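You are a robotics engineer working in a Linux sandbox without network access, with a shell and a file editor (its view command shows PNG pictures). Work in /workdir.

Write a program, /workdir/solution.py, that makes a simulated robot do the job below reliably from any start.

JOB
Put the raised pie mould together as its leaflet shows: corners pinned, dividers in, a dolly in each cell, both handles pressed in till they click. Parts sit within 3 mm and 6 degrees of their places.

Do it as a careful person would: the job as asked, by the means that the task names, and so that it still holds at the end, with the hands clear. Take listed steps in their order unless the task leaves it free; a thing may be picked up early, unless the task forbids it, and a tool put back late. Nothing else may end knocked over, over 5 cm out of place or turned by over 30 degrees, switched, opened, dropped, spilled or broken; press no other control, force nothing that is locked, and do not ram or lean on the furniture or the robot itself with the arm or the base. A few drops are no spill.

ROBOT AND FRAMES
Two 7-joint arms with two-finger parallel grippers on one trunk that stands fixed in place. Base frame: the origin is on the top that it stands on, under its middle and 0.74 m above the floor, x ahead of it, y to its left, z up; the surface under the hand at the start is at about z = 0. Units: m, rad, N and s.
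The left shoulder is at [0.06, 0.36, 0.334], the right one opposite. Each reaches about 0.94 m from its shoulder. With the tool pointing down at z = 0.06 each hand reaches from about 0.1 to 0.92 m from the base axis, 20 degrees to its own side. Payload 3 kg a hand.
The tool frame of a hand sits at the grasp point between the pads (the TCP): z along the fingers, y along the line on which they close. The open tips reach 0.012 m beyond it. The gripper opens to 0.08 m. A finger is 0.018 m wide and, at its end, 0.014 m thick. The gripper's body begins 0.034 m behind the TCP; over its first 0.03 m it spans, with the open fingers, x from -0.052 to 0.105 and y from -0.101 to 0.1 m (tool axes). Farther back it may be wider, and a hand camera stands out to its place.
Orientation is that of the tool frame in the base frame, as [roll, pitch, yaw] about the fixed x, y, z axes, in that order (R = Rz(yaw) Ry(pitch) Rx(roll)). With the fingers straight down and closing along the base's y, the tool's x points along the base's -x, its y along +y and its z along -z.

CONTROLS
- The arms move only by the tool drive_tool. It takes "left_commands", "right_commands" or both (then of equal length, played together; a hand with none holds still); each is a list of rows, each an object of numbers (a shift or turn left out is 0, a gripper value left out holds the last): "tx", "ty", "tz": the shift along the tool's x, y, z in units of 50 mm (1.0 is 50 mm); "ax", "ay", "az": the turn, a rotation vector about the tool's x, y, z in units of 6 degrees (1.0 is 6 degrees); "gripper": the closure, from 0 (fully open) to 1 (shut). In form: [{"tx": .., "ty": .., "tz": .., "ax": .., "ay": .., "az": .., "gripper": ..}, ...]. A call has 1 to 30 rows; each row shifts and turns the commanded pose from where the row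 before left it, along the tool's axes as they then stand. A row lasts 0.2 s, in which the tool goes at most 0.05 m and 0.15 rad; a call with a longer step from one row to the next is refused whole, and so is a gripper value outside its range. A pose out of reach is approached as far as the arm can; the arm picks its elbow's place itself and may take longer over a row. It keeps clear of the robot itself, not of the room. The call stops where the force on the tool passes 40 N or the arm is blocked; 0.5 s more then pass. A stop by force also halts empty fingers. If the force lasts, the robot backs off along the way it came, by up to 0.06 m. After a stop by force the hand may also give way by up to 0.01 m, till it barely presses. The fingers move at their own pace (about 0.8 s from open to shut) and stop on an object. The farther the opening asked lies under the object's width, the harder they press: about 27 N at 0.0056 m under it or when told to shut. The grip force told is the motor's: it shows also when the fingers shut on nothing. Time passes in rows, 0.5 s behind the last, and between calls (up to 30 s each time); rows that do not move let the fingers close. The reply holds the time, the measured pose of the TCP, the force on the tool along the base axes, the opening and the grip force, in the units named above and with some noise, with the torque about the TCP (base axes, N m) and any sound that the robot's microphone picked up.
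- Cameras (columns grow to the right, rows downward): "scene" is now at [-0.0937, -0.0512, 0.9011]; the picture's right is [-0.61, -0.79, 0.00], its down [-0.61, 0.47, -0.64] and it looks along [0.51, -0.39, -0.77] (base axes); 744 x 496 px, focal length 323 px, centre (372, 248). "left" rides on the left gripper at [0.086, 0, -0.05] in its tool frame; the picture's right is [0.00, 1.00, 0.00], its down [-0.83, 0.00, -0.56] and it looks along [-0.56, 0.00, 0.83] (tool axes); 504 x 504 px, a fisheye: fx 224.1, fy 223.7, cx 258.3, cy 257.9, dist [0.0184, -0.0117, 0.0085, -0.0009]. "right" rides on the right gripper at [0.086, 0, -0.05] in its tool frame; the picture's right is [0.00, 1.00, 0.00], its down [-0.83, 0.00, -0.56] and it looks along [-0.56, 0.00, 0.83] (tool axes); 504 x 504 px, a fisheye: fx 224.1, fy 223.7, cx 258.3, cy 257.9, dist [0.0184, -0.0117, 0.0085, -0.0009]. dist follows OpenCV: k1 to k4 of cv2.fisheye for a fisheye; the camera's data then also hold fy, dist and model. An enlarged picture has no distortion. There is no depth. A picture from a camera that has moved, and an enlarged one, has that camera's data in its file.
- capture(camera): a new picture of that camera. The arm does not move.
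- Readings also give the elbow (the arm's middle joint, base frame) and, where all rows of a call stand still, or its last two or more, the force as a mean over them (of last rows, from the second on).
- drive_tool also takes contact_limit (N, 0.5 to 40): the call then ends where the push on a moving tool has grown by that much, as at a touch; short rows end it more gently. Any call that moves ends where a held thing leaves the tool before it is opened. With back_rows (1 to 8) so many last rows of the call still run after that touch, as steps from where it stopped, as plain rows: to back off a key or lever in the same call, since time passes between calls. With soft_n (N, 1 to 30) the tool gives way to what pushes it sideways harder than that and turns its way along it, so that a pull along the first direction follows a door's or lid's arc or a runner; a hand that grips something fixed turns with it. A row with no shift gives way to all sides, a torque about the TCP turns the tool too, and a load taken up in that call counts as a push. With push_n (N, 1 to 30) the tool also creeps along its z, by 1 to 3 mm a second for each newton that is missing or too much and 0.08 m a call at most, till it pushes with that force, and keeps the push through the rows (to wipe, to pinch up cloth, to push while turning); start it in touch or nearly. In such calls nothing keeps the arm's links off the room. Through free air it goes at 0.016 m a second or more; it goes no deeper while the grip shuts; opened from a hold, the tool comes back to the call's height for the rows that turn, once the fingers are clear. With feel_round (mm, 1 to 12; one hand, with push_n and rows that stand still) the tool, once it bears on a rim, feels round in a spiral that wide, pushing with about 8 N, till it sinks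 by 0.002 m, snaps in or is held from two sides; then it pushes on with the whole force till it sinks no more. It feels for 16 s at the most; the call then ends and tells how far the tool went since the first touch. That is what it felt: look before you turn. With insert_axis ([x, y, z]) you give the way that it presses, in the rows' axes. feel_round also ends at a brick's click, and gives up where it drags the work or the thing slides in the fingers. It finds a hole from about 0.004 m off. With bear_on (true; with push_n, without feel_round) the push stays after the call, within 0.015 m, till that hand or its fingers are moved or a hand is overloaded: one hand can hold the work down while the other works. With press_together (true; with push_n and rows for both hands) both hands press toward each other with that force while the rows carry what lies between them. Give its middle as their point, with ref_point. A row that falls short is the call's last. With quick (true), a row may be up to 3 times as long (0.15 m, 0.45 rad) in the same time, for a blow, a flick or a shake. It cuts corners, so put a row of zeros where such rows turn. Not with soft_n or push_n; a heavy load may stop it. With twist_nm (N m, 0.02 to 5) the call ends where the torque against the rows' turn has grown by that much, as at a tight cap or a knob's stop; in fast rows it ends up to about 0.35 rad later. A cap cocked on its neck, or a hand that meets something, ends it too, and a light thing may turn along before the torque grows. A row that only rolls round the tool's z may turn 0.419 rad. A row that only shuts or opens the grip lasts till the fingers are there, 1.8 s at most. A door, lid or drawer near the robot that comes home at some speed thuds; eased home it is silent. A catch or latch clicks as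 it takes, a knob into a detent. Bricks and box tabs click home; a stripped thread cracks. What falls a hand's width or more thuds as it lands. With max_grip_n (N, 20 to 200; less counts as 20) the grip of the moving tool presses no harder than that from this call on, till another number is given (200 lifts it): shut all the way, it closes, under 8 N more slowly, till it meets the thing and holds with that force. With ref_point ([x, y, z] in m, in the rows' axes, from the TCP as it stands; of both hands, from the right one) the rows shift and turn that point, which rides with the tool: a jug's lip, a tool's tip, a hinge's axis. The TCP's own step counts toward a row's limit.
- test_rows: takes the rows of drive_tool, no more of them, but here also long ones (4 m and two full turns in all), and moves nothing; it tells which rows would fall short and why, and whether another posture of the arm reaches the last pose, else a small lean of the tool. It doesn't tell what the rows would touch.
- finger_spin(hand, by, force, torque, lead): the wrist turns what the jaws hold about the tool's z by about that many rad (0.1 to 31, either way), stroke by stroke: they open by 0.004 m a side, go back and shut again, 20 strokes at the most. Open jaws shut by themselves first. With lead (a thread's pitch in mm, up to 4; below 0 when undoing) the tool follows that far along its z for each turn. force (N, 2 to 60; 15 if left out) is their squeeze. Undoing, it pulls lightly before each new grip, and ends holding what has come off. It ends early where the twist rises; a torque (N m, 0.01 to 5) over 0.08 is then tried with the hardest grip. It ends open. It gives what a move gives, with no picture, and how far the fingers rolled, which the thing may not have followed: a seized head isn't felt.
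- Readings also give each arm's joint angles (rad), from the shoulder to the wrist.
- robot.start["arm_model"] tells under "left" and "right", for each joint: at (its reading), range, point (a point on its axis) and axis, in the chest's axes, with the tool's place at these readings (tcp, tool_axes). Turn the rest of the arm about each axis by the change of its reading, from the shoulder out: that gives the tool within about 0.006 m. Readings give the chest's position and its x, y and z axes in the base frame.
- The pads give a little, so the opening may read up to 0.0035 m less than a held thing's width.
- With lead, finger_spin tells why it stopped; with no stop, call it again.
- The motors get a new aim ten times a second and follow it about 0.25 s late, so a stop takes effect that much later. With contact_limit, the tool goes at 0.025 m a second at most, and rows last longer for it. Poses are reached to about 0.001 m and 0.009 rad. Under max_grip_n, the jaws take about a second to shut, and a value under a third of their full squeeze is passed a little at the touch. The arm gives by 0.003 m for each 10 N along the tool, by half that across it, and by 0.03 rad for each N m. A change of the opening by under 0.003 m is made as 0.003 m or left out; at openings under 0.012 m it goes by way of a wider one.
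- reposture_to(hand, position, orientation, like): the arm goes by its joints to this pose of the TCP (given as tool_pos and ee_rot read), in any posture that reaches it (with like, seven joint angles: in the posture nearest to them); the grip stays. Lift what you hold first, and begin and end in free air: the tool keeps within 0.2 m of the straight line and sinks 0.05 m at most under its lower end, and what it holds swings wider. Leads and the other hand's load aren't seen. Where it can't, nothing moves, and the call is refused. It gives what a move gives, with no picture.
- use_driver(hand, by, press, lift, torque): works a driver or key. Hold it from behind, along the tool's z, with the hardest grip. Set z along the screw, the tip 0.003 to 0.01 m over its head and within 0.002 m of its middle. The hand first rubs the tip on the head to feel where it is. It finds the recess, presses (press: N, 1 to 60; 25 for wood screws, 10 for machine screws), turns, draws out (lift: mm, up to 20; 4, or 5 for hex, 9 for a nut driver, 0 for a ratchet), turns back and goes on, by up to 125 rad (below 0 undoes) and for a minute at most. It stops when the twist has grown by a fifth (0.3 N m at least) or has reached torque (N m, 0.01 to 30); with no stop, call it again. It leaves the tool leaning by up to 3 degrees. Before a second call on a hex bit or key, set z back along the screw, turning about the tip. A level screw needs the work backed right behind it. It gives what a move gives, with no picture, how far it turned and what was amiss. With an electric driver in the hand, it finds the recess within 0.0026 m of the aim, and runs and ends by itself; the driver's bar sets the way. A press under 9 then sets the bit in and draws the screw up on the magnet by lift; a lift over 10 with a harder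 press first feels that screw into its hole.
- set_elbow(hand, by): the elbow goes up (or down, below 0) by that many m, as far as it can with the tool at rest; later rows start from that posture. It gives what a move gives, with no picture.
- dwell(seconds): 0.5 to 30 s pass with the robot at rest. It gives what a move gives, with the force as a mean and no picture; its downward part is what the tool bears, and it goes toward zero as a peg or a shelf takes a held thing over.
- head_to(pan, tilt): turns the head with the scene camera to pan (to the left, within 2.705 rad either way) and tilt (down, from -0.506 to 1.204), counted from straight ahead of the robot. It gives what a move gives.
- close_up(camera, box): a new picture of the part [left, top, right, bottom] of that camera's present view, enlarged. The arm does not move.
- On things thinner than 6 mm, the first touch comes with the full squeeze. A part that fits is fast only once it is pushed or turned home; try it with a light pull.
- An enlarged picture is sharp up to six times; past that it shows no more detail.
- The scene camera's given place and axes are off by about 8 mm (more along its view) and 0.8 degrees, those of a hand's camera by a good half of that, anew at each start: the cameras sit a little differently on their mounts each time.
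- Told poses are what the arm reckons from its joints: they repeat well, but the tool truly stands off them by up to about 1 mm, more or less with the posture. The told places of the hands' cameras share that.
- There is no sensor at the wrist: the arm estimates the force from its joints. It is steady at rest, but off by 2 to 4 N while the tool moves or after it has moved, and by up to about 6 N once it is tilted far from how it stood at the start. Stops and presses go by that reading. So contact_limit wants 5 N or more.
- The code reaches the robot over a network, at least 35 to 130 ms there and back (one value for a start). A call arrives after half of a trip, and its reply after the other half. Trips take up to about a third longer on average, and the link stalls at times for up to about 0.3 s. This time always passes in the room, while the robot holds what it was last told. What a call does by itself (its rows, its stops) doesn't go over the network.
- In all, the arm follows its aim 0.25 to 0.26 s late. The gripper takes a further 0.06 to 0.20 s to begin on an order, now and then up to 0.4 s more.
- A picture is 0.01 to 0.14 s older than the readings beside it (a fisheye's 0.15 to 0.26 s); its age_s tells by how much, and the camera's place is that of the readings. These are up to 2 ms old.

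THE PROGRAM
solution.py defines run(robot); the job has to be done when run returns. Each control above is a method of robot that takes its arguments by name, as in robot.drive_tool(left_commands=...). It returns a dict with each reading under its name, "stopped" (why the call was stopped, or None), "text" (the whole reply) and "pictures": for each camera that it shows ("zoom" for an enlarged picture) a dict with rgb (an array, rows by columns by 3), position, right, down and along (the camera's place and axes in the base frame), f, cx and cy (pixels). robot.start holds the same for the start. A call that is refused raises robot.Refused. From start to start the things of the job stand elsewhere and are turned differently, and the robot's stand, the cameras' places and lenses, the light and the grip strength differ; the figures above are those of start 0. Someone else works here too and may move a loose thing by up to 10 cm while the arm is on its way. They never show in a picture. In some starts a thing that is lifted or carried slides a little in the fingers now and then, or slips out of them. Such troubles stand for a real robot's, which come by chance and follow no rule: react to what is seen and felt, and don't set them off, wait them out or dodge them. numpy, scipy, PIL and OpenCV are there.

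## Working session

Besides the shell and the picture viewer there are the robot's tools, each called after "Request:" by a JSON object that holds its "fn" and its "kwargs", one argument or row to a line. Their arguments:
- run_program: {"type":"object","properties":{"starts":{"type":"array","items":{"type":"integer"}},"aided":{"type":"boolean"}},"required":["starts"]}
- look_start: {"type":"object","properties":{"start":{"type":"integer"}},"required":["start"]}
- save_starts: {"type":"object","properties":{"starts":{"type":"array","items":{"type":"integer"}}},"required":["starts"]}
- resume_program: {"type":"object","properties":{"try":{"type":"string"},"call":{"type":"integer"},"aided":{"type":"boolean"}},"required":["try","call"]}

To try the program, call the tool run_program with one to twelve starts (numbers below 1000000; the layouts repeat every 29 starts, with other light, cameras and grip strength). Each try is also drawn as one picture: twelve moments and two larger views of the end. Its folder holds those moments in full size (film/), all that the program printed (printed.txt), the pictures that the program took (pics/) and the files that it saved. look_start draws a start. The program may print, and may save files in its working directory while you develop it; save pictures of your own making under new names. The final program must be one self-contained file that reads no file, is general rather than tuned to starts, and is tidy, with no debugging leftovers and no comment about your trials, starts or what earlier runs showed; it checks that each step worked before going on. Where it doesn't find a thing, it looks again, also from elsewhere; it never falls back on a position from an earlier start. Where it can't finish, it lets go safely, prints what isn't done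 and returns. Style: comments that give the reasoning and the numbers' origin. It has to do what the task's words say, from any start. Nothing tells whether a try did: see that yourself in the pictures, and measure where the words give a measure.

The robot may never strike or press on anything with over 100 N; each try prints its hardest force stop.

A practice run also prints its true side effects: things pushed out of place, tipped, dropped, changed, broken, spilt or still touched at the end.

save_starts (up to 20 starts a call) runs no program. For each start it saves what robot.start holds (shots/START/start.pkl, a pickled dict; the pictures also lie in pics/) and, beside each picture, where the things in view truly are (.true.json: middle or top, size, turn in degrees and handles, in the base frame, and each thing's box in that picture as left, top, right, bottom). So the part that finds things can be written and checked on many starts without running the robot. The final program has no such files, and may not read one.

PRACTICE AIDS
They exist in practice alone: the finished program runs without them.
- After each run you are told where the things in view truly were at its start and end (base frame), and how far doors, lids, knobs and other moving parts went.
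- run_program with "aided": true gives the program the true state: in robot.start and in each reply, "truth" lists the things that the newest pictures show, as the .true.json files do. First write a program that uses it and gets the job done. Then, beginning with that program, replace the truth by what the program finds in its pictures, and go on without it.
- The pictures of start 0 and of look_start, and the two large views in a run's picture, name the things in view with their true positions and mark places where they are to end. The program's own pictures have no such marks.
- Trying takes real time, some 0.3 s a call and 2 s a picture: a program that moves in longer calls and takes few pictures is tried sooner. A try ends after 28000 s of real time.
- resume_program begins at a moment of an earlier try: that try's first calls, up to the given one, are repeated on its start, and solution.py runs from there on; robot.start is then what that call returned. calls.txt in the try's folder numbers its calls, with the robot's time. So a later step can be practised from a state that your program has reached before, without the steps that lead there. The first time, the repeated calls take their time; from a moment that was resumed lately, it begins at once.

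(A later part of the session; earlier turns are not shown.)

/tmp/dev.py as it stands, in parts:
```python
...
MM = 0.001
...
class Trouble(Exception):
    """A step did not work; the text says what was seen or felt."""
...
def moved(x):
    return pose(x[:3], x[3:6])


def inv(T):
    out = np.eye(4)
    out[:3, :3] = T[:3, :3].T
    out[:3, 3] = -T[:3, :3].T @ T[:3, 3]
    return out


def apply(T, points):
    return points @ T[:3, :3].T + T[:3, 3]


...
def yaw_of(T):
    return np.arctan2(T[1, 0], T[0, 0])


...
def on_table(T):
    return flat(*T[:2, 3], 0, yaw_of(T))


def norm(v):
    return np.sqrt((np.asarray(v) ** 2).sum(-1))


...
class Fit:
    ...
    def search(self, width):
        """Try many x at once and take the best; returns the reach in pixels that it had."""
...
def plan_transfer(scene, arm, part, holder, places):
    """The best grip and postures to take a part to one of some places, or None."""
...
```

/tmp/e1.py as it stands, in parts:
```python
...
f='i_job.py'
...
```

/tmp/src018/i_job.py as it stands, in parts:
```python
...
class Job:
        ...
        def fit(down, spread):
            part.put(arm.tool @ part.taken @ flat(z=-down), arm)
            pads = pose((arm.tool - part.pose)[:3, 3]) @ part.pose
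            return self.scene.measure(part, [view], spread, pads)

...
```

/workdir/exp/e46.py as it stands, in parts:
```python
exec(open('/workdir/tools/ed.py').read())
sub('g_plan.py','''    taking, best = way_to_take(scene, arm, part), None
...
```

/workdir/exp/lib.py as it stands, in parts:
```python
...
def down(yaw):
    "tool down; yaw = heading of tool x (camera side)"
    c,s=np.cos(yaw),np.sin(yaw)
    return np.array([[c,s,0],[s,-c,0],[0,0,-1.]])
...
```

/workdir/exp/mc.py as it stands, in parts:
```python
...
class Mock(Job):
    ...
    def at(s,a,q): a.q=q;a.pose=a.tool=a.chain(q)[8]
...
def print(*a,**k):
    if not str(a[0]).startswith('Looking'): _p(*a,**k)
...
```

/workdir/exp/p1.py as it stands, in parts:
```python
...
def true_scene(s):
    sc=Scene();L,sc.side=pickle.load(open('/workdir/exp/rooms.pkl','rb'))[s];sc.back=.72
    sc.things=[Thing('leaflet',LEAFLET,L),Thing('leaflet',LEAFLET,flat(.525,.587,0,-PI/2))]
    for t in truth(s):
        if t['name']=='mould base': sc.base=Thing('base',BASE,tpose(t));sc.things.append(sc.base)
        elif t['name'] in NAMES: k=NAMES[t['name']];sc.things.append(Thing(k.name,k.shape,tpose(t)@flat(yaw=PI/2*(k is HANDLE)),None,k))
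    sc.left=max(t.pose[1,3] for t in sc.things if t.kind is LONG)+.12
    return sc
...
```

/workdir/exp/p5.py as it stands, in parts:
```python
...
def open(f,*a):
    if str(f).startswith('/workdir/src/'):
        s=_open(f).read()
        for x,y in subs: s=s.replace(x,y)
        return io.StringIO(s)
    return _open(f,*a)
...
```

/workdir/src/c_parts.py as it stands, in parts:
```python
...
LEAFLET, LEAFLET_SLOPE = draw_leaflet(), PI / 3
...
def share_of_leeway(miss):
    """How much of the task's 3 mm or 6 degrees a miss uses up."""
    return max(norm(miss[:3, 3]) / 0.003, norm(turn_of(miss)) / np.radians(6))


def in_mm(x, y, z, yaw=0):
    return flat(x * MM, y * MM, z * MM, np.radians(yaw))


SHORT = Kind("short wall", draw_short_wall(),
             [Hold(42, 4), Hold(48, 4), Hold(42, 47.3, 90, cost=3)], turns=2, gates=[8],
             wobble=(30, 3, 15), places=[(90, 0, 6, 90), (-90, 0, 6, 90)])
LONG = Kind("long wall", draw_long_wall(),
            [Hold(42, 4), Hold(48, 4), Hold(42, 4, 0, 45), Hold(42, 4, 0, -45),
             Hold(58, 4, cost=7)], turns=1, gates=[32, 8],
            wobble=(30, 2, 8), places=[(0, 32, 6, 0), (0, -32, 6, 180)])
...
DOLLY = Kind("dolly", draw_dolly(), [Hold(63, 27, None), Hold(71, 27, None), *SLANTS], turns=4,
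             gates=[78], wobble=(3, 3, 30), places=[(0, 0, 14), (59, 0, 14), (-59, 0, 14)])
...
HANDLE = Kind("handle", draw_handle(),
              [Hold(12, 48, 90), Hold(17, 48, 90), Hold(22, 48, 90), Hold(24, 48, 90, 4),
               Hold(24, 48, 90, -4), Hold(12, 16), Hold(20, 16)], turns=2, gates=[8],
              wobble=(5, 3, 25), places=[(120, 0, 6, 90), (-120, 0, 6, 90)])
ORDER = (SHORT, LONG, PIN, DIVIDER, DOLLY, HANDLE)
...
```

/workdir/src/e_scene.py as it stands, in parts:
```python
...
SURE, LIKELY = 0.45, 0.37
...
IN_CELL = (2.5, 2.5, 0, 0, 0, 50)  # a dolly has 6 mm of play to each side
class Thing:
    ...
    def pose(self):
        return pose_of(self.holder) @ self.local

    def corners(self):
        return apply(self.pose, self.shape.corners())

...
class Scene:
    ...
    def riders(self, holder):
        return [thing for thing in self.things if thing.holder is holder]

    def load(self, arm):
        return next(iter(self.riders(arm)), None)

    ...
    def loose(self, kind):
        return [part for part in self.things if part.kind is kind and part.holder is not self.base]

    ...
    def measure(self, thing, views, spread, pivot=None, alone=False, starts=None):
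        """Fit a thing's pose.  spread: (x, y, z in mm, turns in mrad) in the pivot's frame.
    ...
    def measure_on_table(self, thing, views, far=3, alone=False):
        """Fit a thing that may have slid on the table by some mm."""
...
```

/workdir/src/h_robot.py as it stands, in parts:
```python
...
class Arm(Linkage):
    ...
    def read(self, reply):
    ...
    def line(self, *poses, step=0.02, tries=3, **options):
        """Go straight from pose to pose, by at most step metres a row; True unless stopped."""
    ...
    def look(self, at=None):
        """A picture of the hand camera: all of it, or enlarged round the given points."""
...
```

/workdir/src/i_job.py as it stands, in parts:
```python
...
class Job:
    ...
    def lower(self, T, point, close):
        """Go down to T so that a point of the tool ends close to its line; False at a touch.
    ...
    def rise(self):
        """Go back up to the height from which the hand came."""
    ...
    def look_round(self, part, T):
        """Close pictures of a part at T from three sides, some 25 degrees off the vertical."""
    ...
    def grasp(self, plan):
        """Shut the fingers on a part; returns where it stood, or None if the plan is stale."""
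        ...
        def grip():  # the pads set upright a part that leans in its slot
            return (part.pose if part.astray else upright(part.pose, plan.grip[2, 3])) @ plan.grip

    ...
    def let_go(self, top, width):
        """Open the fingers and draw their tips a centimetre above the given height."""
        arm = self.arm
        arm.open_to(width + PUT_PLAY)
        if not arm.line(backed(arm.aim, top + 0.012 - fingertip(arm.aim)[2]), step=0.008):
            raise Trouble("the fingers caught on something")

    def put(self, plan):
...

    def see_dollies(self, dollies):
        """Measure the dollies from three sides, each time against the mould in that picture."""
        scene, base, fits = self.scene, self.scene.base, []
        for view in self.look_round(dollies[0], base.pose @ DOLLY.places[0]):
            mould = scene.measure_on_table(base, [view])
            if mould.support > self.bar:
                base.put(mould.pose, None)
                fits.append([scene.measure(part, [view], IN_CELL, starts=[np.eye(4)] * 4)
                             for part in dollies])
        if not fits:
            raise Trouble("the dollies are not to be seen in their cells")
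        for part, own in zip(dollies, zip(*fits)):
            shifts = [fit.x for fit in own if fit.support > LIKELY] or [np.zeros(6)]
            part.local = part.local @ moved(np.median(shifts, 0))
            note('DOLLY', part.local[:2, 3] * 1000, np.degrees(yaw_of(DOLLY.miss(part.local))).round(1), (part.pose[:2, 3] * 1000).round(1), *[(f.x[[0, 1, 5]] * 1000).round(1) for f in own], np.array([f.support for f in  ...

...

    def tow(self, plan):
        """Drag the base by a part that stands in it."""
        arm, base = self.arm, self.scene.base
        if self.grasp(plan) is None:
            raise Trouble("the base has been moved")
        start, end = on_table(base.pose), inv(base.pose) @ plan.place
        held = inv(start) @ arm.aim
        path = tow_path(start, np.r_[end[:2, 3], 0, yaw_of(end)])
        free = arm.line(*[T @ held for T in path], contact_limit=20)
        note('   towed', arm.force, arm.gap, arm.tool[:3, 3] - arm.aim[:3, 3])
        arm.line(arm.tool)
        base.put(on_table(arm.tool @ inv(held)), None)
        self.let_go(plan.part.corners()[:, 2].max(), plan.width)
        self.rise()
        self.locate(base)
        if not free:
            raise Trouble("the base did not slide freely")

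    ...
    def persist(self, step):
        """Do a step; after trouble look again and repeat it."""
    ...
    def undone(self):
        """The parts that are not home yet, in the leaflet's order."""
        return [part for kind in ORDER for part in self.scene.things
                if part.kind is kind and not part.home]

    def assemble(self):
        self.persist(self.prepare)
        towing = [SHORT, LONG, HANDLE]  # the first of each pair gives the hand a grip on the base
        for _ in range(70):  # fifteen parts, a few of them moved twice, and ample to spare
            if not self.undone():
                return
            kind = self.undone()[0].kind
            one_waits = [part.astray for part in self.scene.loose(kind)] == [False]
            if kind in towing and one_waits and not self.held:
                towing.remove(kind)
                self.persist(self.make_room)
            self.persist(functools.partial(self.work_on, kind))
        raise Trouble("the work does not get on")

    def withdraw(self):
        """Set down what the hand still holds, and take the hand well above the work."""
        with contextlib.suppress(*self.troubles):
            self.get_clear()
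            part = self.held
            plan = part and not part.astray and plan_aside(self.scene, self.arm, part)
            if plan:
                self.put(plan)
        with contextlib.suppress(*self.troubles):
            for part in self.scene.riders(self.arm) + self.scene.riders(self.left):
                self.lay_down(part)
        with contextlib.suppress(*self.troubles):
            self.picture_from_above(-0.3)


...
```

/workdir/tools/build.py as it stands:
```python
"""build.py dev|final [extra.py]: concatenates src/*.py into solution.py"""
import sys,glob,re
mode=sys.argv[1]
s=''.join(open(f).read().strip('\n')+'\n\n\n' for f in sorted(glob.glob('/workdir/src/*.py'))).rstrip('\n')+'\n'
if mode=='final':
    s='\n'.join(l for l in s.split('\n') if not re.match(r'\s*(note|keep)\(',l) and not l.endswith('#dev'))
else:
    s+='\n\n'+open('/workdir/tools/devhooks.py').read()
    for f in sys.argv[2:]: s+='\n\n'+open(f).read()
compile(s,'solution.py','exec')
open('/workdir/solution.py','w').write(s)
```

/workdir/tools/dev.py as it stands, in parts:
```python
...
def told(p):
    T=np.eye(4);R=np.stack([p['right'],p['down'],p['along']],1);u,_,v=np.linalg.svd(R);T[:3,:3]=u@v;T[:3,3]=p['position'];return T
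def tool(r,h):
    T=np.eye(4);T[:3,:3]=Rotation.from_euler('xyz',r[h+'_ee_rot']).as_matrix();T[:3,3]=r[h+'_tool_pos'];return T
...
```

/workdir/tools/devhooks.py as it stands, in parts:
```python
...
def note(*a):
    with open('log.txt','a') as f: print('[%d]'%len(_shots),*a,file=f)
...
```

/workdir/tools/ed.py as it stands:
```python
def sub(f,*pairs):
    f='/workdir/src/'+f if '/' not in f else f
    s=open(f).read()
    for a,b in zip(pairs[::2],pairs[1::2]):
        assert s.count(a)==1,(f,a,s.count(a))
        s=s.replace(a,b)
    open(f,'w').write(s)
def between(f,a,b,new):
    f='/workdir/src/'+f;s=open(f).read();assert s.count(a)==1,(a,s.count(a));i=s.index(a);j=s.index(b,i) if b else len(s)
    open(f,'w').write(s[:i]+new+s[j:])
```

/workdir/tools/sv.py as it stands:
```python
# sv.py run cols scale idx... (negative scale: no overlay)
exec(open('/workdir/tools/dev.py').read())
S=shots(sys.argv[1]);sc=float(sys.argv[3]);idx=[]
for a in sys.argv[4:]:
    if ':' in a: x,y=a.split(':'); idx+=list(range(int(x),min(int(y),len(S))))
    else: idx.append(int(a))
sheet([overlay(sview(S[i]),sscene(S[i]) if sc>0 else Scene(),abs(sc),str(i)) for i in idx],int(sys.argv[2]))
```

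```bash
cd /workdir && python - <<'E'
exec(open('tools/ed.py').read())
s=open('src/i_job.py').read()
a=s.index("    def see_dollies(self, dollies):");b=s.index("    def tow(self, plan):")
s=s[:a]+'''    def see_dollies(self):
        """Measure the dollies from three sides, each time against the mould in that picture."""
        scene, base, fits = self.scene, self.scene.base, []
        dollies = [part for part in scene.things if part.kind is DOLLY]
        for view in self.look_round(dollies[0], base.pose @ DOLLY.places[0]):
            mould = scene.measure_on_table(base, [view])
            if mould.support > self.bar:
                base.put(mould.pose, None)
                fits.append([scene.measure(part, [view], IN_CELL, starts=[np.eye(4)] * 4)
                             for part in dollies])
        base.put(on_table(base.pose), None)
        if not fits:
            raise Trouble("the dollies are not to be seen in their cells")
        for part, own in zip(dollies, zip(*fits)):
            shifts = [fit.x for fit in own if fit.support > LIKELY] or [np.zeros(6)]
            part.local = part.local @ moved(np.median(shifts, 0))
            note('DOLLY', (part.local[:2, 3] * 1000).round(1), np.degrees(yaw_of(DOLLY.miss(part.local))).round(1), (part.pose[:2, 3] * 1000).round(1), *[(f.x[[0, 1, 5]] * 1000).round(1) for f in own], np.array([f.support for f in own]).round(2))

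    def shift(self, part):
        """Lift a dolly a little and set it down in the middle of its cell."""
        arm, base = self.arm, self.scene.base
        place = part.local @ inv(DOLLY.miss(part.local))
        plan = plan_transfer(self.scene, arm, part, base, [place])
        note('SHIFT', plan and (plan.cost, plan.grip[:3, 2]))
        if plan and self.grasp(plan) is not None:
            miss = (inv(arm.tool) @ part.pose @ plan.grip)[:3, 3] * [1, 0, 1]  # the pads centre it
            self.lower(base.pose @ place @ plan.grip @ pose(-miss), np.zeros(3), 0.0007)
            arm.line(arm.tool)
            self.let_go(part.corners()[:, 2].max(), plan.width)
            self.rise()

    def adrift(self, share):
        """The dollies in the mould that use up more than this share of the task's leeway."""
        return [part for part in self.scene.riders(self.scene.base)
                if part.kind is DOLLY and share_of_leeway(DOLLY.miss(part.local)) > share]

    def centre_dollies(self):
        """Slots and holes guide the other parts, but a dolly stays wherever it was set down."""
        self.see_dollies()
        for share in 0.5, 0.6, 0.7:  # the rest is left for the camera's error
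            adrift = self.adrift(share)
            for part in adrift:
                self.shift(part)
            if adrift:
                self.see_dollies()

'''+s[b:]
a=s.index("    def assemble(self):");b=s.index("    def withdraw(self):")
s=s[:a]+'''    def assemble(self):
        self.persist(self.prepare)
        towing = [SHORT, LONG, HANDLE]  # the first of each pair gives the hand a grip on the base
        kind = None
        for _ in range(70):  # fifteen parts, a few of them moved twice, and ample to spare
            before, kind = kind, next((part.kind for part in self.undone()), None)
            if kind is not before and before in (DOLLY, HANDLE):  # the handles may jolt them
                self.persist(self.centre_dollies)
            elif kind:
                one_waits = [part.astray for part in self.scene.loose(kind)] == [False]
                if kind in towing and one_waits and not self.held:
                    towing.remove(kind)
                    self.persist(self.make_room)
                self.persist(functools.partial(self.work_on, kind))
            else:
                break
        for part in self.adrift(1):
            part.home = False
        if self.undone():
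            raise Trouble("the work does not get on")

'''+s[b:]
open('src/i_job.py','w').write(s)
open('exp/x12.py','w').write('''
# harness: dollies set down off centre on purpose; close-ups of the leaflet at the end
_insert=Job.insert
_G=np.random.default_rng(int(time.time()*1000)%100000)
def _off(self,plan):
    if plan.part.kind is DOLLY and plan.holder is self.scene.base:
        d=_G.uniform(-1,1,3)*(3.5,4.5,5);note('OFFSET',d)
        plan=plan._replace(place=in_mm(d[0],d[1],0)@plan.place@in_mm(0,0,0,d[2]))
    return _insert(self,plan)
Job.insert=_off
_wd=Job.withdraw
def _wd2(self):
    _wd(self)
    lf=min((t for t in self.scene.things if t.shape is LEAFLET),key=lambda t:t.pose[1,3])
    for k in 1,-1:
        self.arm.look(apply(lf.pose@pose(turn=LEAFLET_SLOPE*X),np.array([(k*50,20,0),(k*180,70,0),(k*50,70,0),(k*180,20,0)])*MM))
Job.withdraw=_wd2
''')
open('exp/do5.py','w').write('''
import sys;sys.argv=sys.argv[:1];exec(open('/workdir/exp/mc.py').read())
st=pickle.load(open('/workdir/shots/0/start.pkl','rb'));M=inv(tool(st,'right'))@told(st['pictures']['right'])
class V(Mock):
    def travel(s,q,arm=None): s.at(s.arm,q)
for n in range(29):
    sc=true_scene(n)
    for k in ORDER[:5]:
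        for t,P in zip([t for t in sc.things if t.kind is k],k.places): t.put(sc.base.pose@P,sc.base)
    j=V(sc);j.arm.mount=M;j.arm.gap=.08;j.arm.open_to=lambda g:0;j.arm.look=lambda at:j.arm.q
    D=[t for t in sc.things if t.kind is DOLLY];t=time.time();q=j.look_round(D[0],D[0].pose);t1=time.time()
    P=[plan_transfer(sc,j.arm,d,sc.base,[d.local]) for d in D]
    print(n,sc.base.pose[:2,3],len(q),norm(np.diff(q,axis=0)).round(1) if len(q)>1 else '','%.0fs'%(t1-t),[p and round(float(p.cost),1) for p in P],'%.0fs'%(time.time()-t1),flush=True)
''')
E
OMP_NUM_THREADS=1 timeout 570 python exp/do5.py
```

```text
0 [ 0.377 -0.489] 3 [1.  0.5] 0s [1.6, 1.4, 2.4] 8s
1 [ 0.355 -0.305] 3 [1.  0.8] 0s [2.4, 2.2, 4.7] 10s
2 [ 0.153 -0.625] 3 [3.9 3. ] 1s [3.2, 4.1, 2.8] 11s
3 [ 0.329 -0.203] 3 [0.7 0.8] 0s [2.1, 4.0, 1.7] 8s
4 [ 0.378 -0.201] 3 [1.  0.9] 0s [1.5, 2.4, 1.5] 7s
5 [ 0.33  -0.205] 3 [0.7 0.8] 0s [2.1, 4.0, 1.7] 8s
6 [ 0.401 -0.21 ] 3 [1.1 1. ] 0s [1.3, 1.4] 3s
7 [ 0.276 -0.459] 3 [1.1 0.7] 0s [5.3, 5.1, 2.9] 7s
8 [ 0.277 -0.462] 3 [1.  0.7] 0s [4.2, 2.2, 10.6] 7s
9 [ 0.272 -0.398] 3 [0.8 0.8] 0s [5.5, None, 2.4] 10s
10 [ 0.33  -0.279] 3 [0.9 0.5] 0s [3.1, 5.0, 2.4] 10s
11 [ 0.289 -0.246] 3 [0.8 0.8] 0s [3.3, 2.1, 7.5] 8s
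12 [ 0.148 -0.677] 3 [0.7 0.6] 0s [1.8, 2.6, 1.3] 6s
13 [ 0.318 -0.467] 3 [1. 1.] 0s [2.5, 1.6, 5.6] 7s
14 [ 0.241 -0.177] 3 [0.8 0.8] 0s [3.3, 7.6, 2.1] 8s
15 [ 0.33  -0.205] 3 [0.7 0.8] 0s [2.1, 4.0, 1.7] 8s
16 [ 0.35  -0.507] 3 [1. 1.] 0s [1.6, 1.7, 2.8] 8s
17 [ 0.294 -0.469] 3 [1.  0.8] 0s [3.1, 7.3, 2.1] 8s
18 [ 0.353 -0.497] 3 [1.  0.5] 0s [1.8, 2.8, 1.3] 7s
19 [ 0.304 -0.428] 3 [1.2 0.7] 0s [3.3, 2.1] 6s
20 [ 0.226 -0.31 ] 3 [0.6 0.6] 0s [None, 4.3, 11.0] 9s
21 [ 0.293 -0.367] 3 [0.7 0.8] 0s [4.7, 2.3, None] 11s
22 [ 0.363 -0.169] 3 [0.9 0.6] 0s [1.4, 2.3, 1.4] 6s
23 [ 0.354 -0.098] 3 [0.6 0.5] 0s [1.3, 1.3, 1.5] 5s
24 [ 0.238 -0.291] 3 [0.8 1. ] 0s [None, None, 3.3] 13s
25 [ 0.243 -0.569] 3 [0.9 0.7] 0s [2.7, 6.2, 2.0] 9s
26 [ 0.363 -0.192] 3 [1.  1.2] 0s [1.6, 3.1, 1.4] 7s
27 [ 0.336 -0.47 ] 3 [1. 1.] 0s [2.1, 4.4, 1.4] 7s
28 [ 0.411 -0.408] 3 [1.3 0.7] 0s [1.5, 1.5] 4s
```

```bash
cd /workdir && python tools/build.py dev exp/x12.py
```

```text
(no output)
```

Request:
{"fn": "run_program", "kwargs": {
  "starts": [233,234,239,241]
}}

```text
start 233: the program ran to its end; ended at 728 s after 457 calls; force stops 0; side effects: none; picture: runs/066_start233/film.png
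truly, at the start (base frame, m): mould base middle [0.355, -0.305, 0.007], turned -56.0 degrees; long mould wall middle [0.308, -0.034, 0.044], turned -84.0 degrees; short mould wall middle [0.242, 0.015, 0.044], turned -84.0 degrees; copper divider middle [0.182, 0.009, 0.048], turned -84.0 degrees; long mould wall middle [0.367, -0.028, 0.044], turned -84.0 degrees; short mould wall middle [0.254, -0.096, 0.044], turned -84.0 degrees; copper divider middle [0.194, -0.103, 0.048], turned -84.0 degrees; corner pin middle [0.413, -0.517, 0.048], turned -97.0 degrees; corner pin middle [0.406, -0.56, 0.048], turned -97.0 degrees; corner pin middle [0.459, -0.522, 0.048], turned -97.0 degrees; corner pin middle [0.452, -0.565, 0.048], turned -97.0 degrees; pie dolly middle [0.162, -0.477, 0.045], turned -51.0 degrees; pie dolly middle [0.183, -0.216, 0.045], turned -91.0 degrees; pie dolly middle [0.28, -0.498, 0.045], turned -155.0 degrees; mould handle middle [0.37, -0.492, 0.043], turned -7.0 degrees; mould handle middle [0.36, -0.573, 0.043], turned -7.0 degrees
truly, at the end (base frame, m): mould base middle [0.355, -0.305, 0.007], turned -56.0 degrees; long mould wall middle [0.329, -0.323, 0.04], turned 124.0 degrees; short mould wall middle [0.406, -0.38, 0.04], turned -146.0 degrees; copper divider middle [0.371, -0.329, 0.053], turned -146.0 degrees; long mould wall middle [0.382, -0.287, 0.04], turned -56.0 degrees; short mould wall middle [0.305, -0.23, 0.04], turned -146.0 degrees; copper divider middle [0.34, -0.281, 0.053], turned -146.0 degrees; corner pin middle [0.433, -0.362, 0.049], turned -101.0 degrees; corner pin middle [0.331, -0.212, 0.049], turned -35.0 degrees; corner pin middle [0.379, -0.398, 0.049], turned -56.0 degrees; corner pin middle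 [0.278, -0.248, 0.049], turned -79.0 degrees; pie dolly middle [0.355, -0.305, 0.059], turned -56.0 degrees; pie dolly middle [0.389, -0.353, 0.059], turned 124.0 degrees; pie dolly middle [0.322, -0.256, 0.059], turned -146.0 degrees; mould handle middle [0.422, -0.404, 0.025], turned -56.0 degrees; mould handle middle [0.288, -0.205, 0.025], turned 124.0 degrees
The mould is together: every part is in its place and both handles have clicked.

start 234: the program ran to its end; ended at 947 s after 534 calls; force stops 1, the hardest at 40 N; side effects: none; picture: runs/066_start234/film.png
truly, at the start (base frame, m): mould base middle [0.153, -0.625, 0.007], turned -166.0 degrees; long mould wall middle [0.383, -0.135, 0.044], turned -85.0 degrees; short mould wall middle [0.319, -0.084, 0.044], turned -85.0 degrees; copper divider middle [0.259, -0.089, 0.048], turned -85.0 degrees; long mould wall middle [0.443, -0.13, 0.044], turned -85.0 degrees; short mould wall middle [0.328, -0.196, 0.044], turned -85.0 degrees; copper divider middle [0.268, -0.201, 0.048], turned -85.0 degrees; corner pin middle [0.385, -0.641, 0.048], turned -97.0 degrees; corner pin middle [0.379, -0.683, 0.048], turned -97.0 degrees; corner pin middle [0.432, -0.645, 0.048], turned -97.0 degrees; corner pin middle [0.425, -0.689, 0.048], turned -97.0 degrees; pie dolly middle [0.549, -0.694, 0.045], turned -147.0 degrees; pie dolly middle [0.262, -0.419, 0.045], turned -122.0 degrees; pie dolly middle [0.352, -0.449, 0.045], turned 111.0 degrees; mould handle middle [0.343, -0.616, 0.043], turned -7.0 degrees; mould handle middle [0.333, -0.697, 0.043], turned -7.0 degrees
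truly, at the end (base frame, m): mould base middle [0.153, -0.625, 0.007], turned -166.0 degrees; long mould wall middle [0.145, -0.594, 0.04], turned 14.0 degrees; short mould wall middle [0.24, -0.603, 0.04], turned 104.0 degrees; copper divider middle [0.181, -0.618, 0.053], turned 104.0 degrees; long mould wall middle [0.161, -0.656, 0.04], turned -166.0 degrees; short mould wall middle [0.066, -0.648, 0.04], turned 104.0 degrees; copper divider middle [0.124, -0.633, 0.053], turned 104.0 degrees; corner pin middle [0.249, -0.634, 0.049], turned -134.0 degrees; corner pin middle [0.232, -0.572, 0.049], turned -165.0 degrees; corner pin middle [0.073, -0.679, 0.049], turned -167.0 degrees; corner pin middle [0.057, -0.617, 0.049], turned 172.0 degrees; pie dolly middle [0.153, -0.625, 0.059], turned 104.0 degrees; pie dolly middle [0.21, -0.611, 0.059], turned -76.0 degrees; pie dolly middle [0.095, -0.639, 0.059], turned 12.0 degrees; mould handle middle [0.269, -0.595, 0.025], turned 14.0 degrees; mould handle middle [0.037, -0.655, 0.025], turned -165.0 degrees
The mould is together: every part is in its place and both handles have clicked.

start 239: the program ran to its end; ended at 931 s after 513 calls; force stops 0; side effects: none; picture: runs/066_start239/film.png
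truly, at the start (base frame, m): mould base middle [0.276, -0.459, 0.007], turned 81.0 degrees; long mould wall middle [0.421, -0.099, 0.044], turned -91.0 degrees; short mould wall middle [0.362, -0.042, 0.044], turned -91.0 degrees; copper divider middle [0.302, -0.041, 0.048], turned -91.0 degrees; long mould wall middle [0.481, -0.1, 0.044], turned -91.0 degrees; short mould wall middle [0.36, -0.154, 0.044], turned -91.0 degrees; copper divider middle [0.3, -0.153, 0.048], turned -91.0 degrees; corner pin middle [0.435, -0.582, 0.048], turned -85.0 degrees; corner pin middle [0.438, -0.625, 0.048], turned -85.0 degrees; corner pin middle [0.481, -0.577, 0.048], turned -85.0 degrees; corner pin middle [0.484, -0.621, 0.048], turned -85.0 degrees; pie dolly middle [0.14, -0.477, 0.045], turned 169.0 degrees; pie dolly middle [0.459, -0.349, 0.045], turned 58.0 degrees; pie dolly middle [0.14, -0.557, 0.045], turned 161.0 degrees; mould handle middle [0.388, -0.567, 0.043], turned 5.0 degrees; mould handle middle [0.396, -0.648, 0.043], turned 5.0 degrees
truly, at the end (base frame, m): mould base middle [0.275, -0.459, 0.007], turned 81.0 degrees; long mould wall middle [0.307, -0.464, 0.04], turned -99.0 degrees; short mould wall middle [0.26, -0.548, 0.04], turned 170.0 degrees; copper divider middle [0.27, -0.487, 0.053], turned 171.0 degrees; long mould wall middle [0.243, -0.453, 0.04], turned 81.0 degrees; short mould wall middle [0.289, -0.37, 0.04], turned 170.0 degrees; copper divider middle [0.279, -0.43, 0.053], turned 171.0 degrees; corner pin middle [0.321, -0.375, 0.049], turned -144.0 degrees; corner pin middle [0.258, -0.365, 0.049], turned -121.0 degrees; corner pin middle [0.292, -0.553, 0.049], turned -145.0 degrees; corner pin middle [0.229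, -0.542, 0.049], turned -143.0 degrees; pie dolly middle [0.284, -0.4, 0.059], turned 171.0 degrees; pie dolly middle [0.264, -0.517, 0.059], turned -9.0 degrees; pie dolly middle [0.275, -0.459, 0.059], turned 172.0 degrees; mould handle middle [0.255, -0.577, 0.025], turned -99.0 degrees; mould handle middle [0.295, -0.34, 0.025], turned -99.0 degrees
Looking again, because the dolly is not where it was.
The mould is together: every part is in its place and both handles have clicked.

start 241: the program ran to its end; ended at 898 s after 528 calls; force stops 1, the hardest at 40 N; side effects: none; picture: runs/066_start241/film.png
truly, at the start (base frame, m): mould base middle [0.272, -0.398, 0.007], turned 175.0 degrees; long mould wall middle [0.351, -0.081, 0.044], turned -97.0 degrees; short mould wall middle [0.298, -0.018, 0.044], turned -97.0 degrees; copper divider middle [0.238, -0.011, 0.048], turned -97.0 degrees; long mould wall middle [0.41, -0.088, 0.044], turned -97.0 degrees; short mould wall middle [0.285, -0.13, 0.044], turned -97.0 degrees; copper divider middle [0.225, -0.122, 0.048], turned -97.0 degrees; corner pin middle [0.426, -0.525, 0.048], turned -89.0 degrees; corner pin middle [0.426, -0.568, 0.048], turned -89.0 degrees; corner pin middle [0.472, -0.523, 0.048], turned -89.0 degrees; corner pin middle [0.472, -0.567, 0.048], turned -89.0 degrees; pie dolly middle [0.189, -0.534, 0.045], turned -35.0 degrees; pie dolly middle [0.547, -0.598, 0.045], turned -131.0 degrees; pie dolly middle [0.29, -0.564, 0.045], turned -4.0 degrees; mould handle middle [0.381, -0.506, 0.043], turned 1.0 degrees; mould handle middle [0.382, -0.588, 0.043], turned 1.0 degrees
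truly, at the end (base frame, m): mould base middle [0.354, -0.38, 0.007], turned -146.0 degrees; long mould wall middle [0.372, -0.406, 0.04], turned -146.0 degrees; short mould wall middle [0.429, -0.33, 0.04], turned 124.0 degrees; copper divider middle [0.378, -0.363, 0.053], turned 124.0 degrees; long mould wall middle [0.336, -0.353, 0.04], turned 34.0 degrees; short mould wall middle [0.279, -0.43, 0.04], turned 124.0 degrees; copper divider middle [0.329, -0.396, 0.053], turned 124.0 degrees; corner pin middle [0.411, -0.304, 0.049], turned -12.0 degrees; corner pin middle [0.262, -0.403, 0.049], turned -123.0 degrees; corner pin middle [0.447, -0.356, 0.049], turned -9.0 degrees; corner pin middle [0.297, -0.456, 0.049], turned -146.0 degrees; pie dolly middle [0.404, -0.348, 0.059], turned 34.0 degrees; pie dolly middle [0.304, -0.412, 0.059], turned 123.0 degrees; pie dolly middle [0.354, -0.38, 0.059], turned 34.0 degrees; mould handle middle [0.254, -0.446, 0.025], turned 34.0 degrees; mould handle middle [0.454, -0.313, 0.025], turned 34.0 degrees
The mould is together: every part is in its place and both handles have clicked.
```

```bash
cd /workdir && for s in 233 234 239 241; do echo == $s; grep "OFFSET\|DOLLY\|SHIFT\|STOP\|TROUBLE" runs/066_start$s/log.txt | cut -c1-175; done
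```

```text
== 233
[64] OFFSET [-3.004 -3.906 -4.17 ]
[71] OFFSET [0.656 2.466 4.067]
[78] OFFSET [2.664 2.588 0.111]
[86] DOLLY [61.8  2.3] 0.2 [ 318.3 -252.7] [-2.3  2.8  3.5] [-2.3  2.8  0.8] [-2.2  2.7  9.5] [0.65 0.58 0.61]
[86] DOLLY [0.8 2.4] 3.9 [ 352.1 -303.4] [-2.4  0.7 71.9] [-2.5  0.9 67.6] [-2.3  0.8 57.2] [0.65 0.61 0.56]
[86] DOLLY [-62.4  -3.9] -3.2 [ 392.5 -352.4] [  3.3   3.9 -56.6] [  3.5   3.9 -66.5] [  3.4   4.3 -12.6] [0.65 0.59 0.53]
[86] SHIFT (np.float64(3.5626393162418784), array([-0.166,  0.402, -0.9  ]))
[88] SHIFT (np.float64(3.168442398589114), array([ 0.   ,  0.435, -0.9  ]))
[90] SHIFT (np.float64(2.1427325381888718), array([-0.435,  0.   , -0.9  ]))
[95] DOLLY [59.1  0.6] 0.4 [ 321.6 -254.4] [ 1.6 -2.7  2.9] [ 1.6 -2.7  3.7] [ 1.7 -2.7  7.4] [0.67 0.61 0.66]
[95] DOLLY [0.5 0.3] 0.5 [ 354.5 -302.9] [  2.   -0.6 -46.5] [  1.9  -0.5 -59. ] [  2.2  -0.5 -58.2] [0.62 0.61 0.61]
[95] DOLLY [-58.7  -0.7] -0.2 [ 388.3 -351.5] [-3.5 -3.4 48.9] [-3.4 -3.4 57.6] [-3.7 -3.  52.3] [0.57 0.67 0.57]
[110] DOLLY [59.1  0.6] 0.1 [ 321.3 -253.7] [-0.1  0.  -4.8] [ 0.   0.1 -6.8] [-0.  -0.   2.2] [0.64 0.57 0.62]
[110] DOLLY [0.5 0.3] 0.1 [ 354.1 -302.3] [ 0.   0.  -0.9] [-0.   0.1 -6.8] [ 0.1  0.  -9. ] [0.63 0.58 0.61]
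[110] DOLLY [-58.7  -0.7] 0.2 [ 388.  -350.9] [ 0.  -0.1 -2.4] [0.1 0.  7.9] [ 0.   0.3 11.2] [0.66 0.67 0.58]
== 234
[30] STOP stopped in row 2 (right hand): it sank and bears again, or is held from two sides; the commanded pose is now the measured one [0.4 0.1 2. ] 0.004
[65] OFFSET [ 3.106  3.162 -4.278]
[72] OFFSET [-1.462 -3.719 -1.501]
[79] OFFSET [-1.542 -4.088 -2.095]
[84] STOP stopped in row 5 (right hand): the force on the tool passed its limit at 40 N (the readings are from after the stop); the commanded pose is now the me [ 0.  -0.6  0.
[87] DOLLY [-55.6   4.1] -3.7 [ 207.9 -615.9] [ -4.1   3.5 -61.1] [ -4.    3.4 -68.8] [0.6  0.66]
[87] DOLLY [57.3 -4.5] -1.2 [  96.6 -636. ] [ -4.3   1.6 -23.9] [ -4.6   1.8 -17.9] [0.57 0.55]
[87] DOLLY [-2.9 -4. ] -1.6 [ 155.  -621.4] [ -3.9   2.8 -36.4] [ -4.1   3.  -20.1] [0.56 0.69]
[87] SHIFT (np.float64(2.7896383583977094), array([ 0.   ,  0.565, -0.825]))
[89] SHIFT (np.float64(3.9984535019269516), array([-0.113,  0.273, -0.955]))
[91] SHIFT (np.float64(3.309411122045892), array([-0.166, -0.402, -0.9  ]))
[96] DOLLY [-58.7   0.7] 0.2 [ 210.3 -611.7] [ 3.4 -2.9 76.3] [ 3.6 -3.  60.8] [0.59 0.66]
[96] DOLLY [59.3 -1. ] -2.1 [  95.7 -639.8] [  3.7  -2.  -18.9] [  3.4  -1.9 -12.3] [0.54 0.54]
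[96] DOLLY [-0.4  0. ] -0.6 [ 153.6 -625.7] [ 4.2 -2.6 10.6] [ 3.9 -2.4 26.2] [0.6  0.66]
[101] STOP stopped in row 2 (right hand): it sank and bears again, or is held from two sides; the commanded pose is now the measured one [-0.5 -1.1  1.7] 0.0479
[116] DOLLY [-58.8   0.7] 0.7 [ 210.6 -612.1] [ 0.  -0.3 12.2] [-0.1  0.   9.3] [ 0.1 -0.  -2.5] [0.53 0.6  0.68]
[116] DOLLY [59.3 -1. ] -2.3 [  95.9 -640.2] [-0.   0.   0.3] [ 0.2  0.  -7.3] [-0.1 -0.  -2.8] [0.68 0.55 0.55]
[116] DOLLY [-0.3 -0.1] -0.3 [ 153.8 -626. ] [-0.1 -0.1  5. ] [ 0.  -0.  -6.6] [-0.1  0.1  8.2] [0.62 0.59 0.68]
== 239
[23] STOP stopped in row 2 (right hand): it sank and bears again, or is held from two sides; the commanded pose is now the measured one [ 2.5  3.2 -0.1] 0.004
[65] OFFSET [-0.534 -2.282  4.055]
[70] TROUBLE the dolly is not where it was
[75] OFFSET [-2.293  2.886  2.39 ]
[82] OFFSET [-2.083 -0.132  1.283]
[89] DOLLY [58.2 -2.2] 3.6 [ 262.8 -516.2] [-2.1  0.8 51.3] [-2.5  0.6 64.4] [-2.2  0.9 62.8] [0.51 0.68 0.57]
[89] DOLLY [-2.7  3. ] 1.6 [ 277.9 -457. ] [ 2.6 -3.1 22.9] [ 2.8 -3.  28.2] [ 2.7 -3.  35.4] [0.6  0.59 0.63]
[89] DOLLY [-60.9   0.4] 0.3 [ 284.8 -399.2] [ 0.4  1.8 -1.1] [0.5 1.9 4.8] [ 0.4  2.  12.8] [0.53 0.6  0.59]
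[89] SHIFT (np.float64(3.518357710216928), array([ 0.   ,  0.565, -0.825]))
[91] SHIFT (np.float64(5.424682380996995), array([ 0.443,  0.183, -0.878]))
[93] SHIFT (np.float64(5.581944533238001), array([-0.275, -0.663, -0.697]))
[98] DOLLY [59.6 -1.2] 0.5 [ 263.5 -517.8] [  1.   -1.4 -50. ] [  0.7  -1.7 -63.1] [  0.9  -1.3 -54.3] [0.56 0.75 0.62]
[98] DOLLY [-0.3  0.4] 0.9 [ 274.8 -459. ] [ -2.4   2.5 -18.2] [ -2.3   2.7 -13.3] [-2.3  2.8 -5.4] [0.57 0.62 0.63]
[98] DOLLY [-59.6  -0.4] -0.1 [ 283.6 -400.3] [ -0.8  -1.3 -11.9] [-0.7 -1.2 -6.6] [-0.9 -1.1  1.5] [0.54 0.6  0.62]
[103] STOP stopped in row 2 (right hand): it sank and bears again, or is held from two sides; the commanded pose is now the measured one [0.6 1.2 2. ] 0.048
[119] DOLLY [59.6 -1.2] 0.4 [ 263.6 -517.9] [-0.   0.   1.1] [-0.1 -0.1 -8.3] [-0.   0.2 -0.8] [0.54 0.73 0.51]
[119] DOLLY [-0.3  0.4] 0.9 [ 274.8 -459.1] [-0.1 -0.1 -2.8] [-0. -0. -0.] [-0.1 -0.   4.1] [0.54 0.62 0.62]
[119] DOLLY [-59.8  -0.4] 0.3 [ 283.5 -400.2] [-0.  -0.1 -5.4] [-0.1  0.4  7.3] [-0.   0.2 10.2] [0.55 0.51 0.63]
== 241
[26] STOP stopped in row 2 (right hand): it sank and bears again, or is held from two sides; the commanded pose is now the measured one [ 0.3 -1.2  0.1] 0.004
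[35] STOP stopped in row 2 (right hand): it sank and bears again, or is held from two sides; the commanded pose is now the measured one [-0.6 -1.5 -1. ] 0.004
[71] OFFSET [-1.134 -0.374  4.35 ]
[77] OFFSET [ 3.128 -3.629 -4.991]
[80] STOP stopped in row 2 (right hand): it sank and bears again, or is held from two sides; the commanded pose is now the measured one [ 0.  -1.6  1.6] 0.027
[84] OFFSET [-0.327  3.675  3.106]
[89] STOP stopped in row 6 (right hand): the force on the tool passed its limit at 40 N (the readings are from after the stop); the commanded pose is now the me [-0.2 -0.7  0.
[92] DOLLY [57.3  3.5] 2.0 [ 305.3 -437.9] [ 3.5  1.7 35.4] [0.54]
[92] DOLLY [ 3.4 -5. ] -6.5 [ 357.1 -420.7] [   5.     3.4 -112.6] [0.62]
[92] DOLLY [-60.2   0.3] 3.8 [ 420.7 -415.6] [-0.3 -1.2 65.5] [0.64]
[92] SHIFT (np.float64(3.6615991614125103), array([-0.   , -0.435, -0.9  ]))
[94] SHIFT (np.float64(2.105678957371379), array([ 0.   ,  0.435, -0.9  ]))
[96] SHIFT (np.float64(1.2797246120766184), array([ 0.   ,  0.199, -0.98 ]))
[101] DOLLY [59.  -0.2] -0.1 [ 303.7 -434.5] [ -3.5  -1.6 -32.4] [ -3.9  -1.5 -42.2] [0.55 0.55]
[101] DOLLY [-0.2  0.2] -0.8 [ 362.2 -425.2] [-4.8 -4.2 90.5] [ -4.9  -4.2 107.2] [0.6 0.6]
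[101] DOLLY [-59.4   1.1] 0.5 [ 420.6 -416.2] [ -0.6   0.9 -51.5] [ -0.7   0.8 -63.4] [0.63 0.62]
[119] DOLLY [59.1 -0.7] -1.2 [ 304.9 -412.7] [ -0.4  -0.2 -15.7] [ -0.4  -0.1 -18.2] [ -0.6   0.1 -21.7] [0.7  0.57 0.52]
[119] DOLLY [-0.1  0.2] -0.1 [ 354.7 -380.8] [-0.2  0.1 11.8] [ 0.1  0.2 11.5] [0.  0.2 3.4] [0.59 0.59 0.61]
[119] DOLLY [-59.4   1.2] 0.5 [ 404.6 -348.9] [-0.2  0.2  6.9] [-0.1 -0.   1. ] [ -0.1   0.  -10.9] [0.56 0.56 0.67]
```

```bash
cd /workdir && grep -n "^\[8[2-6]\]" runs/066_start234/log.txt | cut -c1-260 | head -24; echo; grep -n "^\[\(8[7-9]\|9[0-2]\)\]" runs/066_start241/log.txt | cut -c1-260 | head -30
```

```text
374:[82]    fit dolly held [-0.   0.1  0.3  3.1 -4.8 -0.2] sup 0.59 0.60 n 368
375:[82]    fit dolly held [-0.1  0.1  0.4  2.6 -6.  -0.4] sup 0.60 0.60 n 368
376:[82]    fit dolly held [-0.1  0.1  0.4  2.7 -6.3 -0.7] sup 0.60 0.60 n 367
377:[82]    fit base alone [-0.1 -0.1 -0.3  0.2 -0.4 -0.1] sup 0.91 0.92 n 430
378:[82]       miss [-0.1  0.2 -0.1] lag [0.2 0.1] [-2.  3. -3.] [-0.1 -0.3 -0.9]
379:[82]    seat [ 0.233  0.575 -1.406] [1.1 0.8 0.9]
380:[83]    fit base  [-0.1 -0.3  0.6  0.3 -1.8  1.8] sup 0.56 0.56 n 1357
381:[84]    fit dolly  [-3.6  3.   0.2 -1.5 -1.5 17. ] sup 0.41 0.41 n 365
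382:[84] STOP stopped in row 5 (right hand): the force on the tool passed its limit at 40 N (the readings are from after the stop); the commanded pose is now the me [ 0.  -0.6  0.4] 0.0
383:[84]    patted -0.00018327668392467689 [ 0.  -0.6  0.4]
384:[84] route 0
385:[84] route 0
386:[85] route 202
387:[85] route 184
388:[86] route 1
389:[86] route 1

386:[87]    fit dolly held [-0.3 -0.2  0.9 -4.  -2.8 -1.4] sup 0.55 0.55 n 433
387:[87]    fit dolly held [-0.4 -0.3  1.  -3.4 -3.8 -2.4] sup 0.55 0.55 n 437
388:[87]    fit dolly held [-0.3 -0.2  0.9 -4.2 -3.1 -2.7] sup 0.55 0.56 n 434
389:[87]    fit base alone [-0.2 -0.2  0.1  0.1 -0.2  0.8] sup 0.77 0.77 n 427
390:[87]       miss [-0.2  0.6 -0.3] lag [-0.1  0.4] [3. 4. 5.] [ 0.  -0.7 -0.6]
391:[87]    seat [-0.     1.203  0.151] [ 0.  -0.1  0.5]
392:[88]    fit base  [-0.5  0.2  0.7 -0.7 -1.3  0.3] sup 0.54 0.54 n 1399
393:[89]    fit dolly  [ 3.9  1.5  0.3 -0.7 -2.5 54.6] sup 0.59 0.60 n 558
394:[89] STOP stopped in row 6 (right hand): the force on the tool passed its limit at 40 N (the readings are from after the stop); the commanded pose is now the me [-0.2 -0.7  0. ] 0.0
395:[89]    patted -0.000293550426680958 [-0.2 -0.7  0. ]
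396:[89] route 0
397:[89] route 0
398:[90] route 0
399:[90] route 0
400:[91] route 0
401:[91] route 0
402:[92]    fit base  [ 0.5 -0.1  0.  -2.  -0.5  3.1] sup 0.38 0.38 n 2307
403:[92]    fit base  [ 1.  -0.9 -0.6 -0.5 -0.6  1.8] sup 0.41 0.41 n 2150
404:[92]    fit base  [ 0.  -0.8  0.1 -1.8  1.8 -1.8] sup 0.45 0.45 n 1878
405:[92]    fit dolly  [ 3.5  1.7  0.   0.   0.  35.4] sup 0.54 0.55 n 202
406:[92]    fit dolly  [   5.     3.4    0.    -0.    -0.  -112.6] sup 0.62 0.63 n 219
407:[92]    fit dolly  [-0.3 -1.2  0.   0.  -0.  65.5] sup 0.64 0.65 n 218
408:[92] DOLLY [57.3  3.5] 2.0 [ 305.3 -437.9] [ 3.5  1.7 35.4] [0.54]
409:[92] DOLLY [ 3.4 -5. ] -6.5 [ 357.1 -420.7] [   5.     3.4 -112.6] [0.62]
410:[92] DOLLY [-60.2   0.3] 3.8 [ 420.7 -415.6] [-0.3 -1.2 65.5] [0.64]
411:[92] SHIFT (np.float64(3.6615991614125103), array([-0.   , -0.435, -0.9  ]))
412:[92] route 0
```

```bash
cd /workdir && python - <<'E'
import glob,re,collections
C=collections.Counter()
for f in sorted(glob.glob('runs/0[4-6]*/log.txt')):
    k=None;prev=''
    for l in open(f):
        if ' MOVE ' in l: k=l.split()[2];lean=re.search(r'lean (\S+)',l)[1]
        if 'patted' in l:
            st='40 N' in prev;C[k,st]+=1
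            if k=='dolly' or st: print(f[5:-8],k,lean,st,l.strip()[:70])
        prev=l
print(C)
E
grep -h "40 N\|passed its limit" runs/0[4-6]*/log.txt | cut -c1-120 | sed 's/^\[[0-9]*\]//' | sort | uniq -c | sort -rn | head; grep -h "fit base  " runs/066*/log.txt | awk '$NF>1700{print $(NF-3)}' | sort | uniq -c | tr '\n' ';'; python tools/sv.py 066_start241 3 0.9 89 90 91 -2 -1
```

```text
058_start203 pin 0.45 True [52]    patted 0.00037987557718664744 [-2.1 -4.4  0. ]
066_start233 dolly 0.80 False [69]    patted 7.242388048789294e-05 [ 1.2 -2.1  1.5]
066_start233 dolly 0.45 False [83]    patted 0.00026372741227258245 [ 0.9 -0.8  2.1]
066_start234 dolly 0.60 False [70]    patted -0.000520353805364332 [-1.  -0.4  1.3]
066_start234 dolly 0.60 False [77]    patted 0.0002989160357945858 [1.6 0.8 1.2]
066_start234 dolly 0.00 True [84]    patted -0.00018327668392467689 [ 0.  -0.6  0.4]
066_start239 dolly 0.45 False [80]    patted 0.00015343937882489334 [0.6 3.7 0.6]
066_start241 dolly 0.45 False [82]    patted 9.379993212683957e-05 [ 0.1 -0.5  0.7]
066_start241 dolly 0.45 True [89]    patted -0.000293550426680958 [-0.2 -0.7  0. ]
Counter({('pin', False): 375, ('handle', False): 15, ('dolly', False): 6, ('divider', False): 3, ('dolly', True): 2, ('pin', True): 1})
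      2  STOP stopped in row 3 (right hand): the force on the tool passed its limit at 40 N (the readings are from after the
      1  STOP stopped in row 6 (right hand): the force on the tool passed its limit at 40 N (the readings are from after the
      1  STOP stopped in row 6 (right hand): the force on the tool passed its limit at 40 N (the readings are from after th
      1  STOP stopped in row 5 (right hand): the force on the tool passed its limit at 40 N (the readings are from after the
      1  STOP stopped in row 1 (right hand): the force on the tool passed its limit at 55 N (the readings are from after the
      1  STOP stopped in row 1 (right hand): the force on the tool passed its limit at 54 N (the readings are from after the
      1  STOP stopped (right hand): the force on the tool passed its limit at 72 N (the readings are from after the stop); 
      1  STOP stopped (right hand): the force on the tool passed its limit at 40 N (the readings are from after the stop); 
      1  STOP stopped (right hand): the force on the tool passed its limit at 113 N (the readings are from after the stop); 
      1  FEEL time: 818.0                   right joints allow a turn about the tool's z of: [3.84, -3.316] the right tool 
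      1 0.38;      1 0.39;      1 0.40;      2 0.41;      1 0.45;      1 0.46;      2 0.47;      1 0.48;      3 0.49;      5 0.50;      3 0.51;      2 0.52;      1 0.54;      2 0.55;      1 0.56;      2 0.57;      1 0.58;      1 0.59;      4 0.60;      1 0.61;      2 0.62;      3 0.63;      2 0.64;      1 0.65;      3 0.66;      3 0.67;      2 0.69;      2 0.70;      2 0.71;      1 0.72;
```

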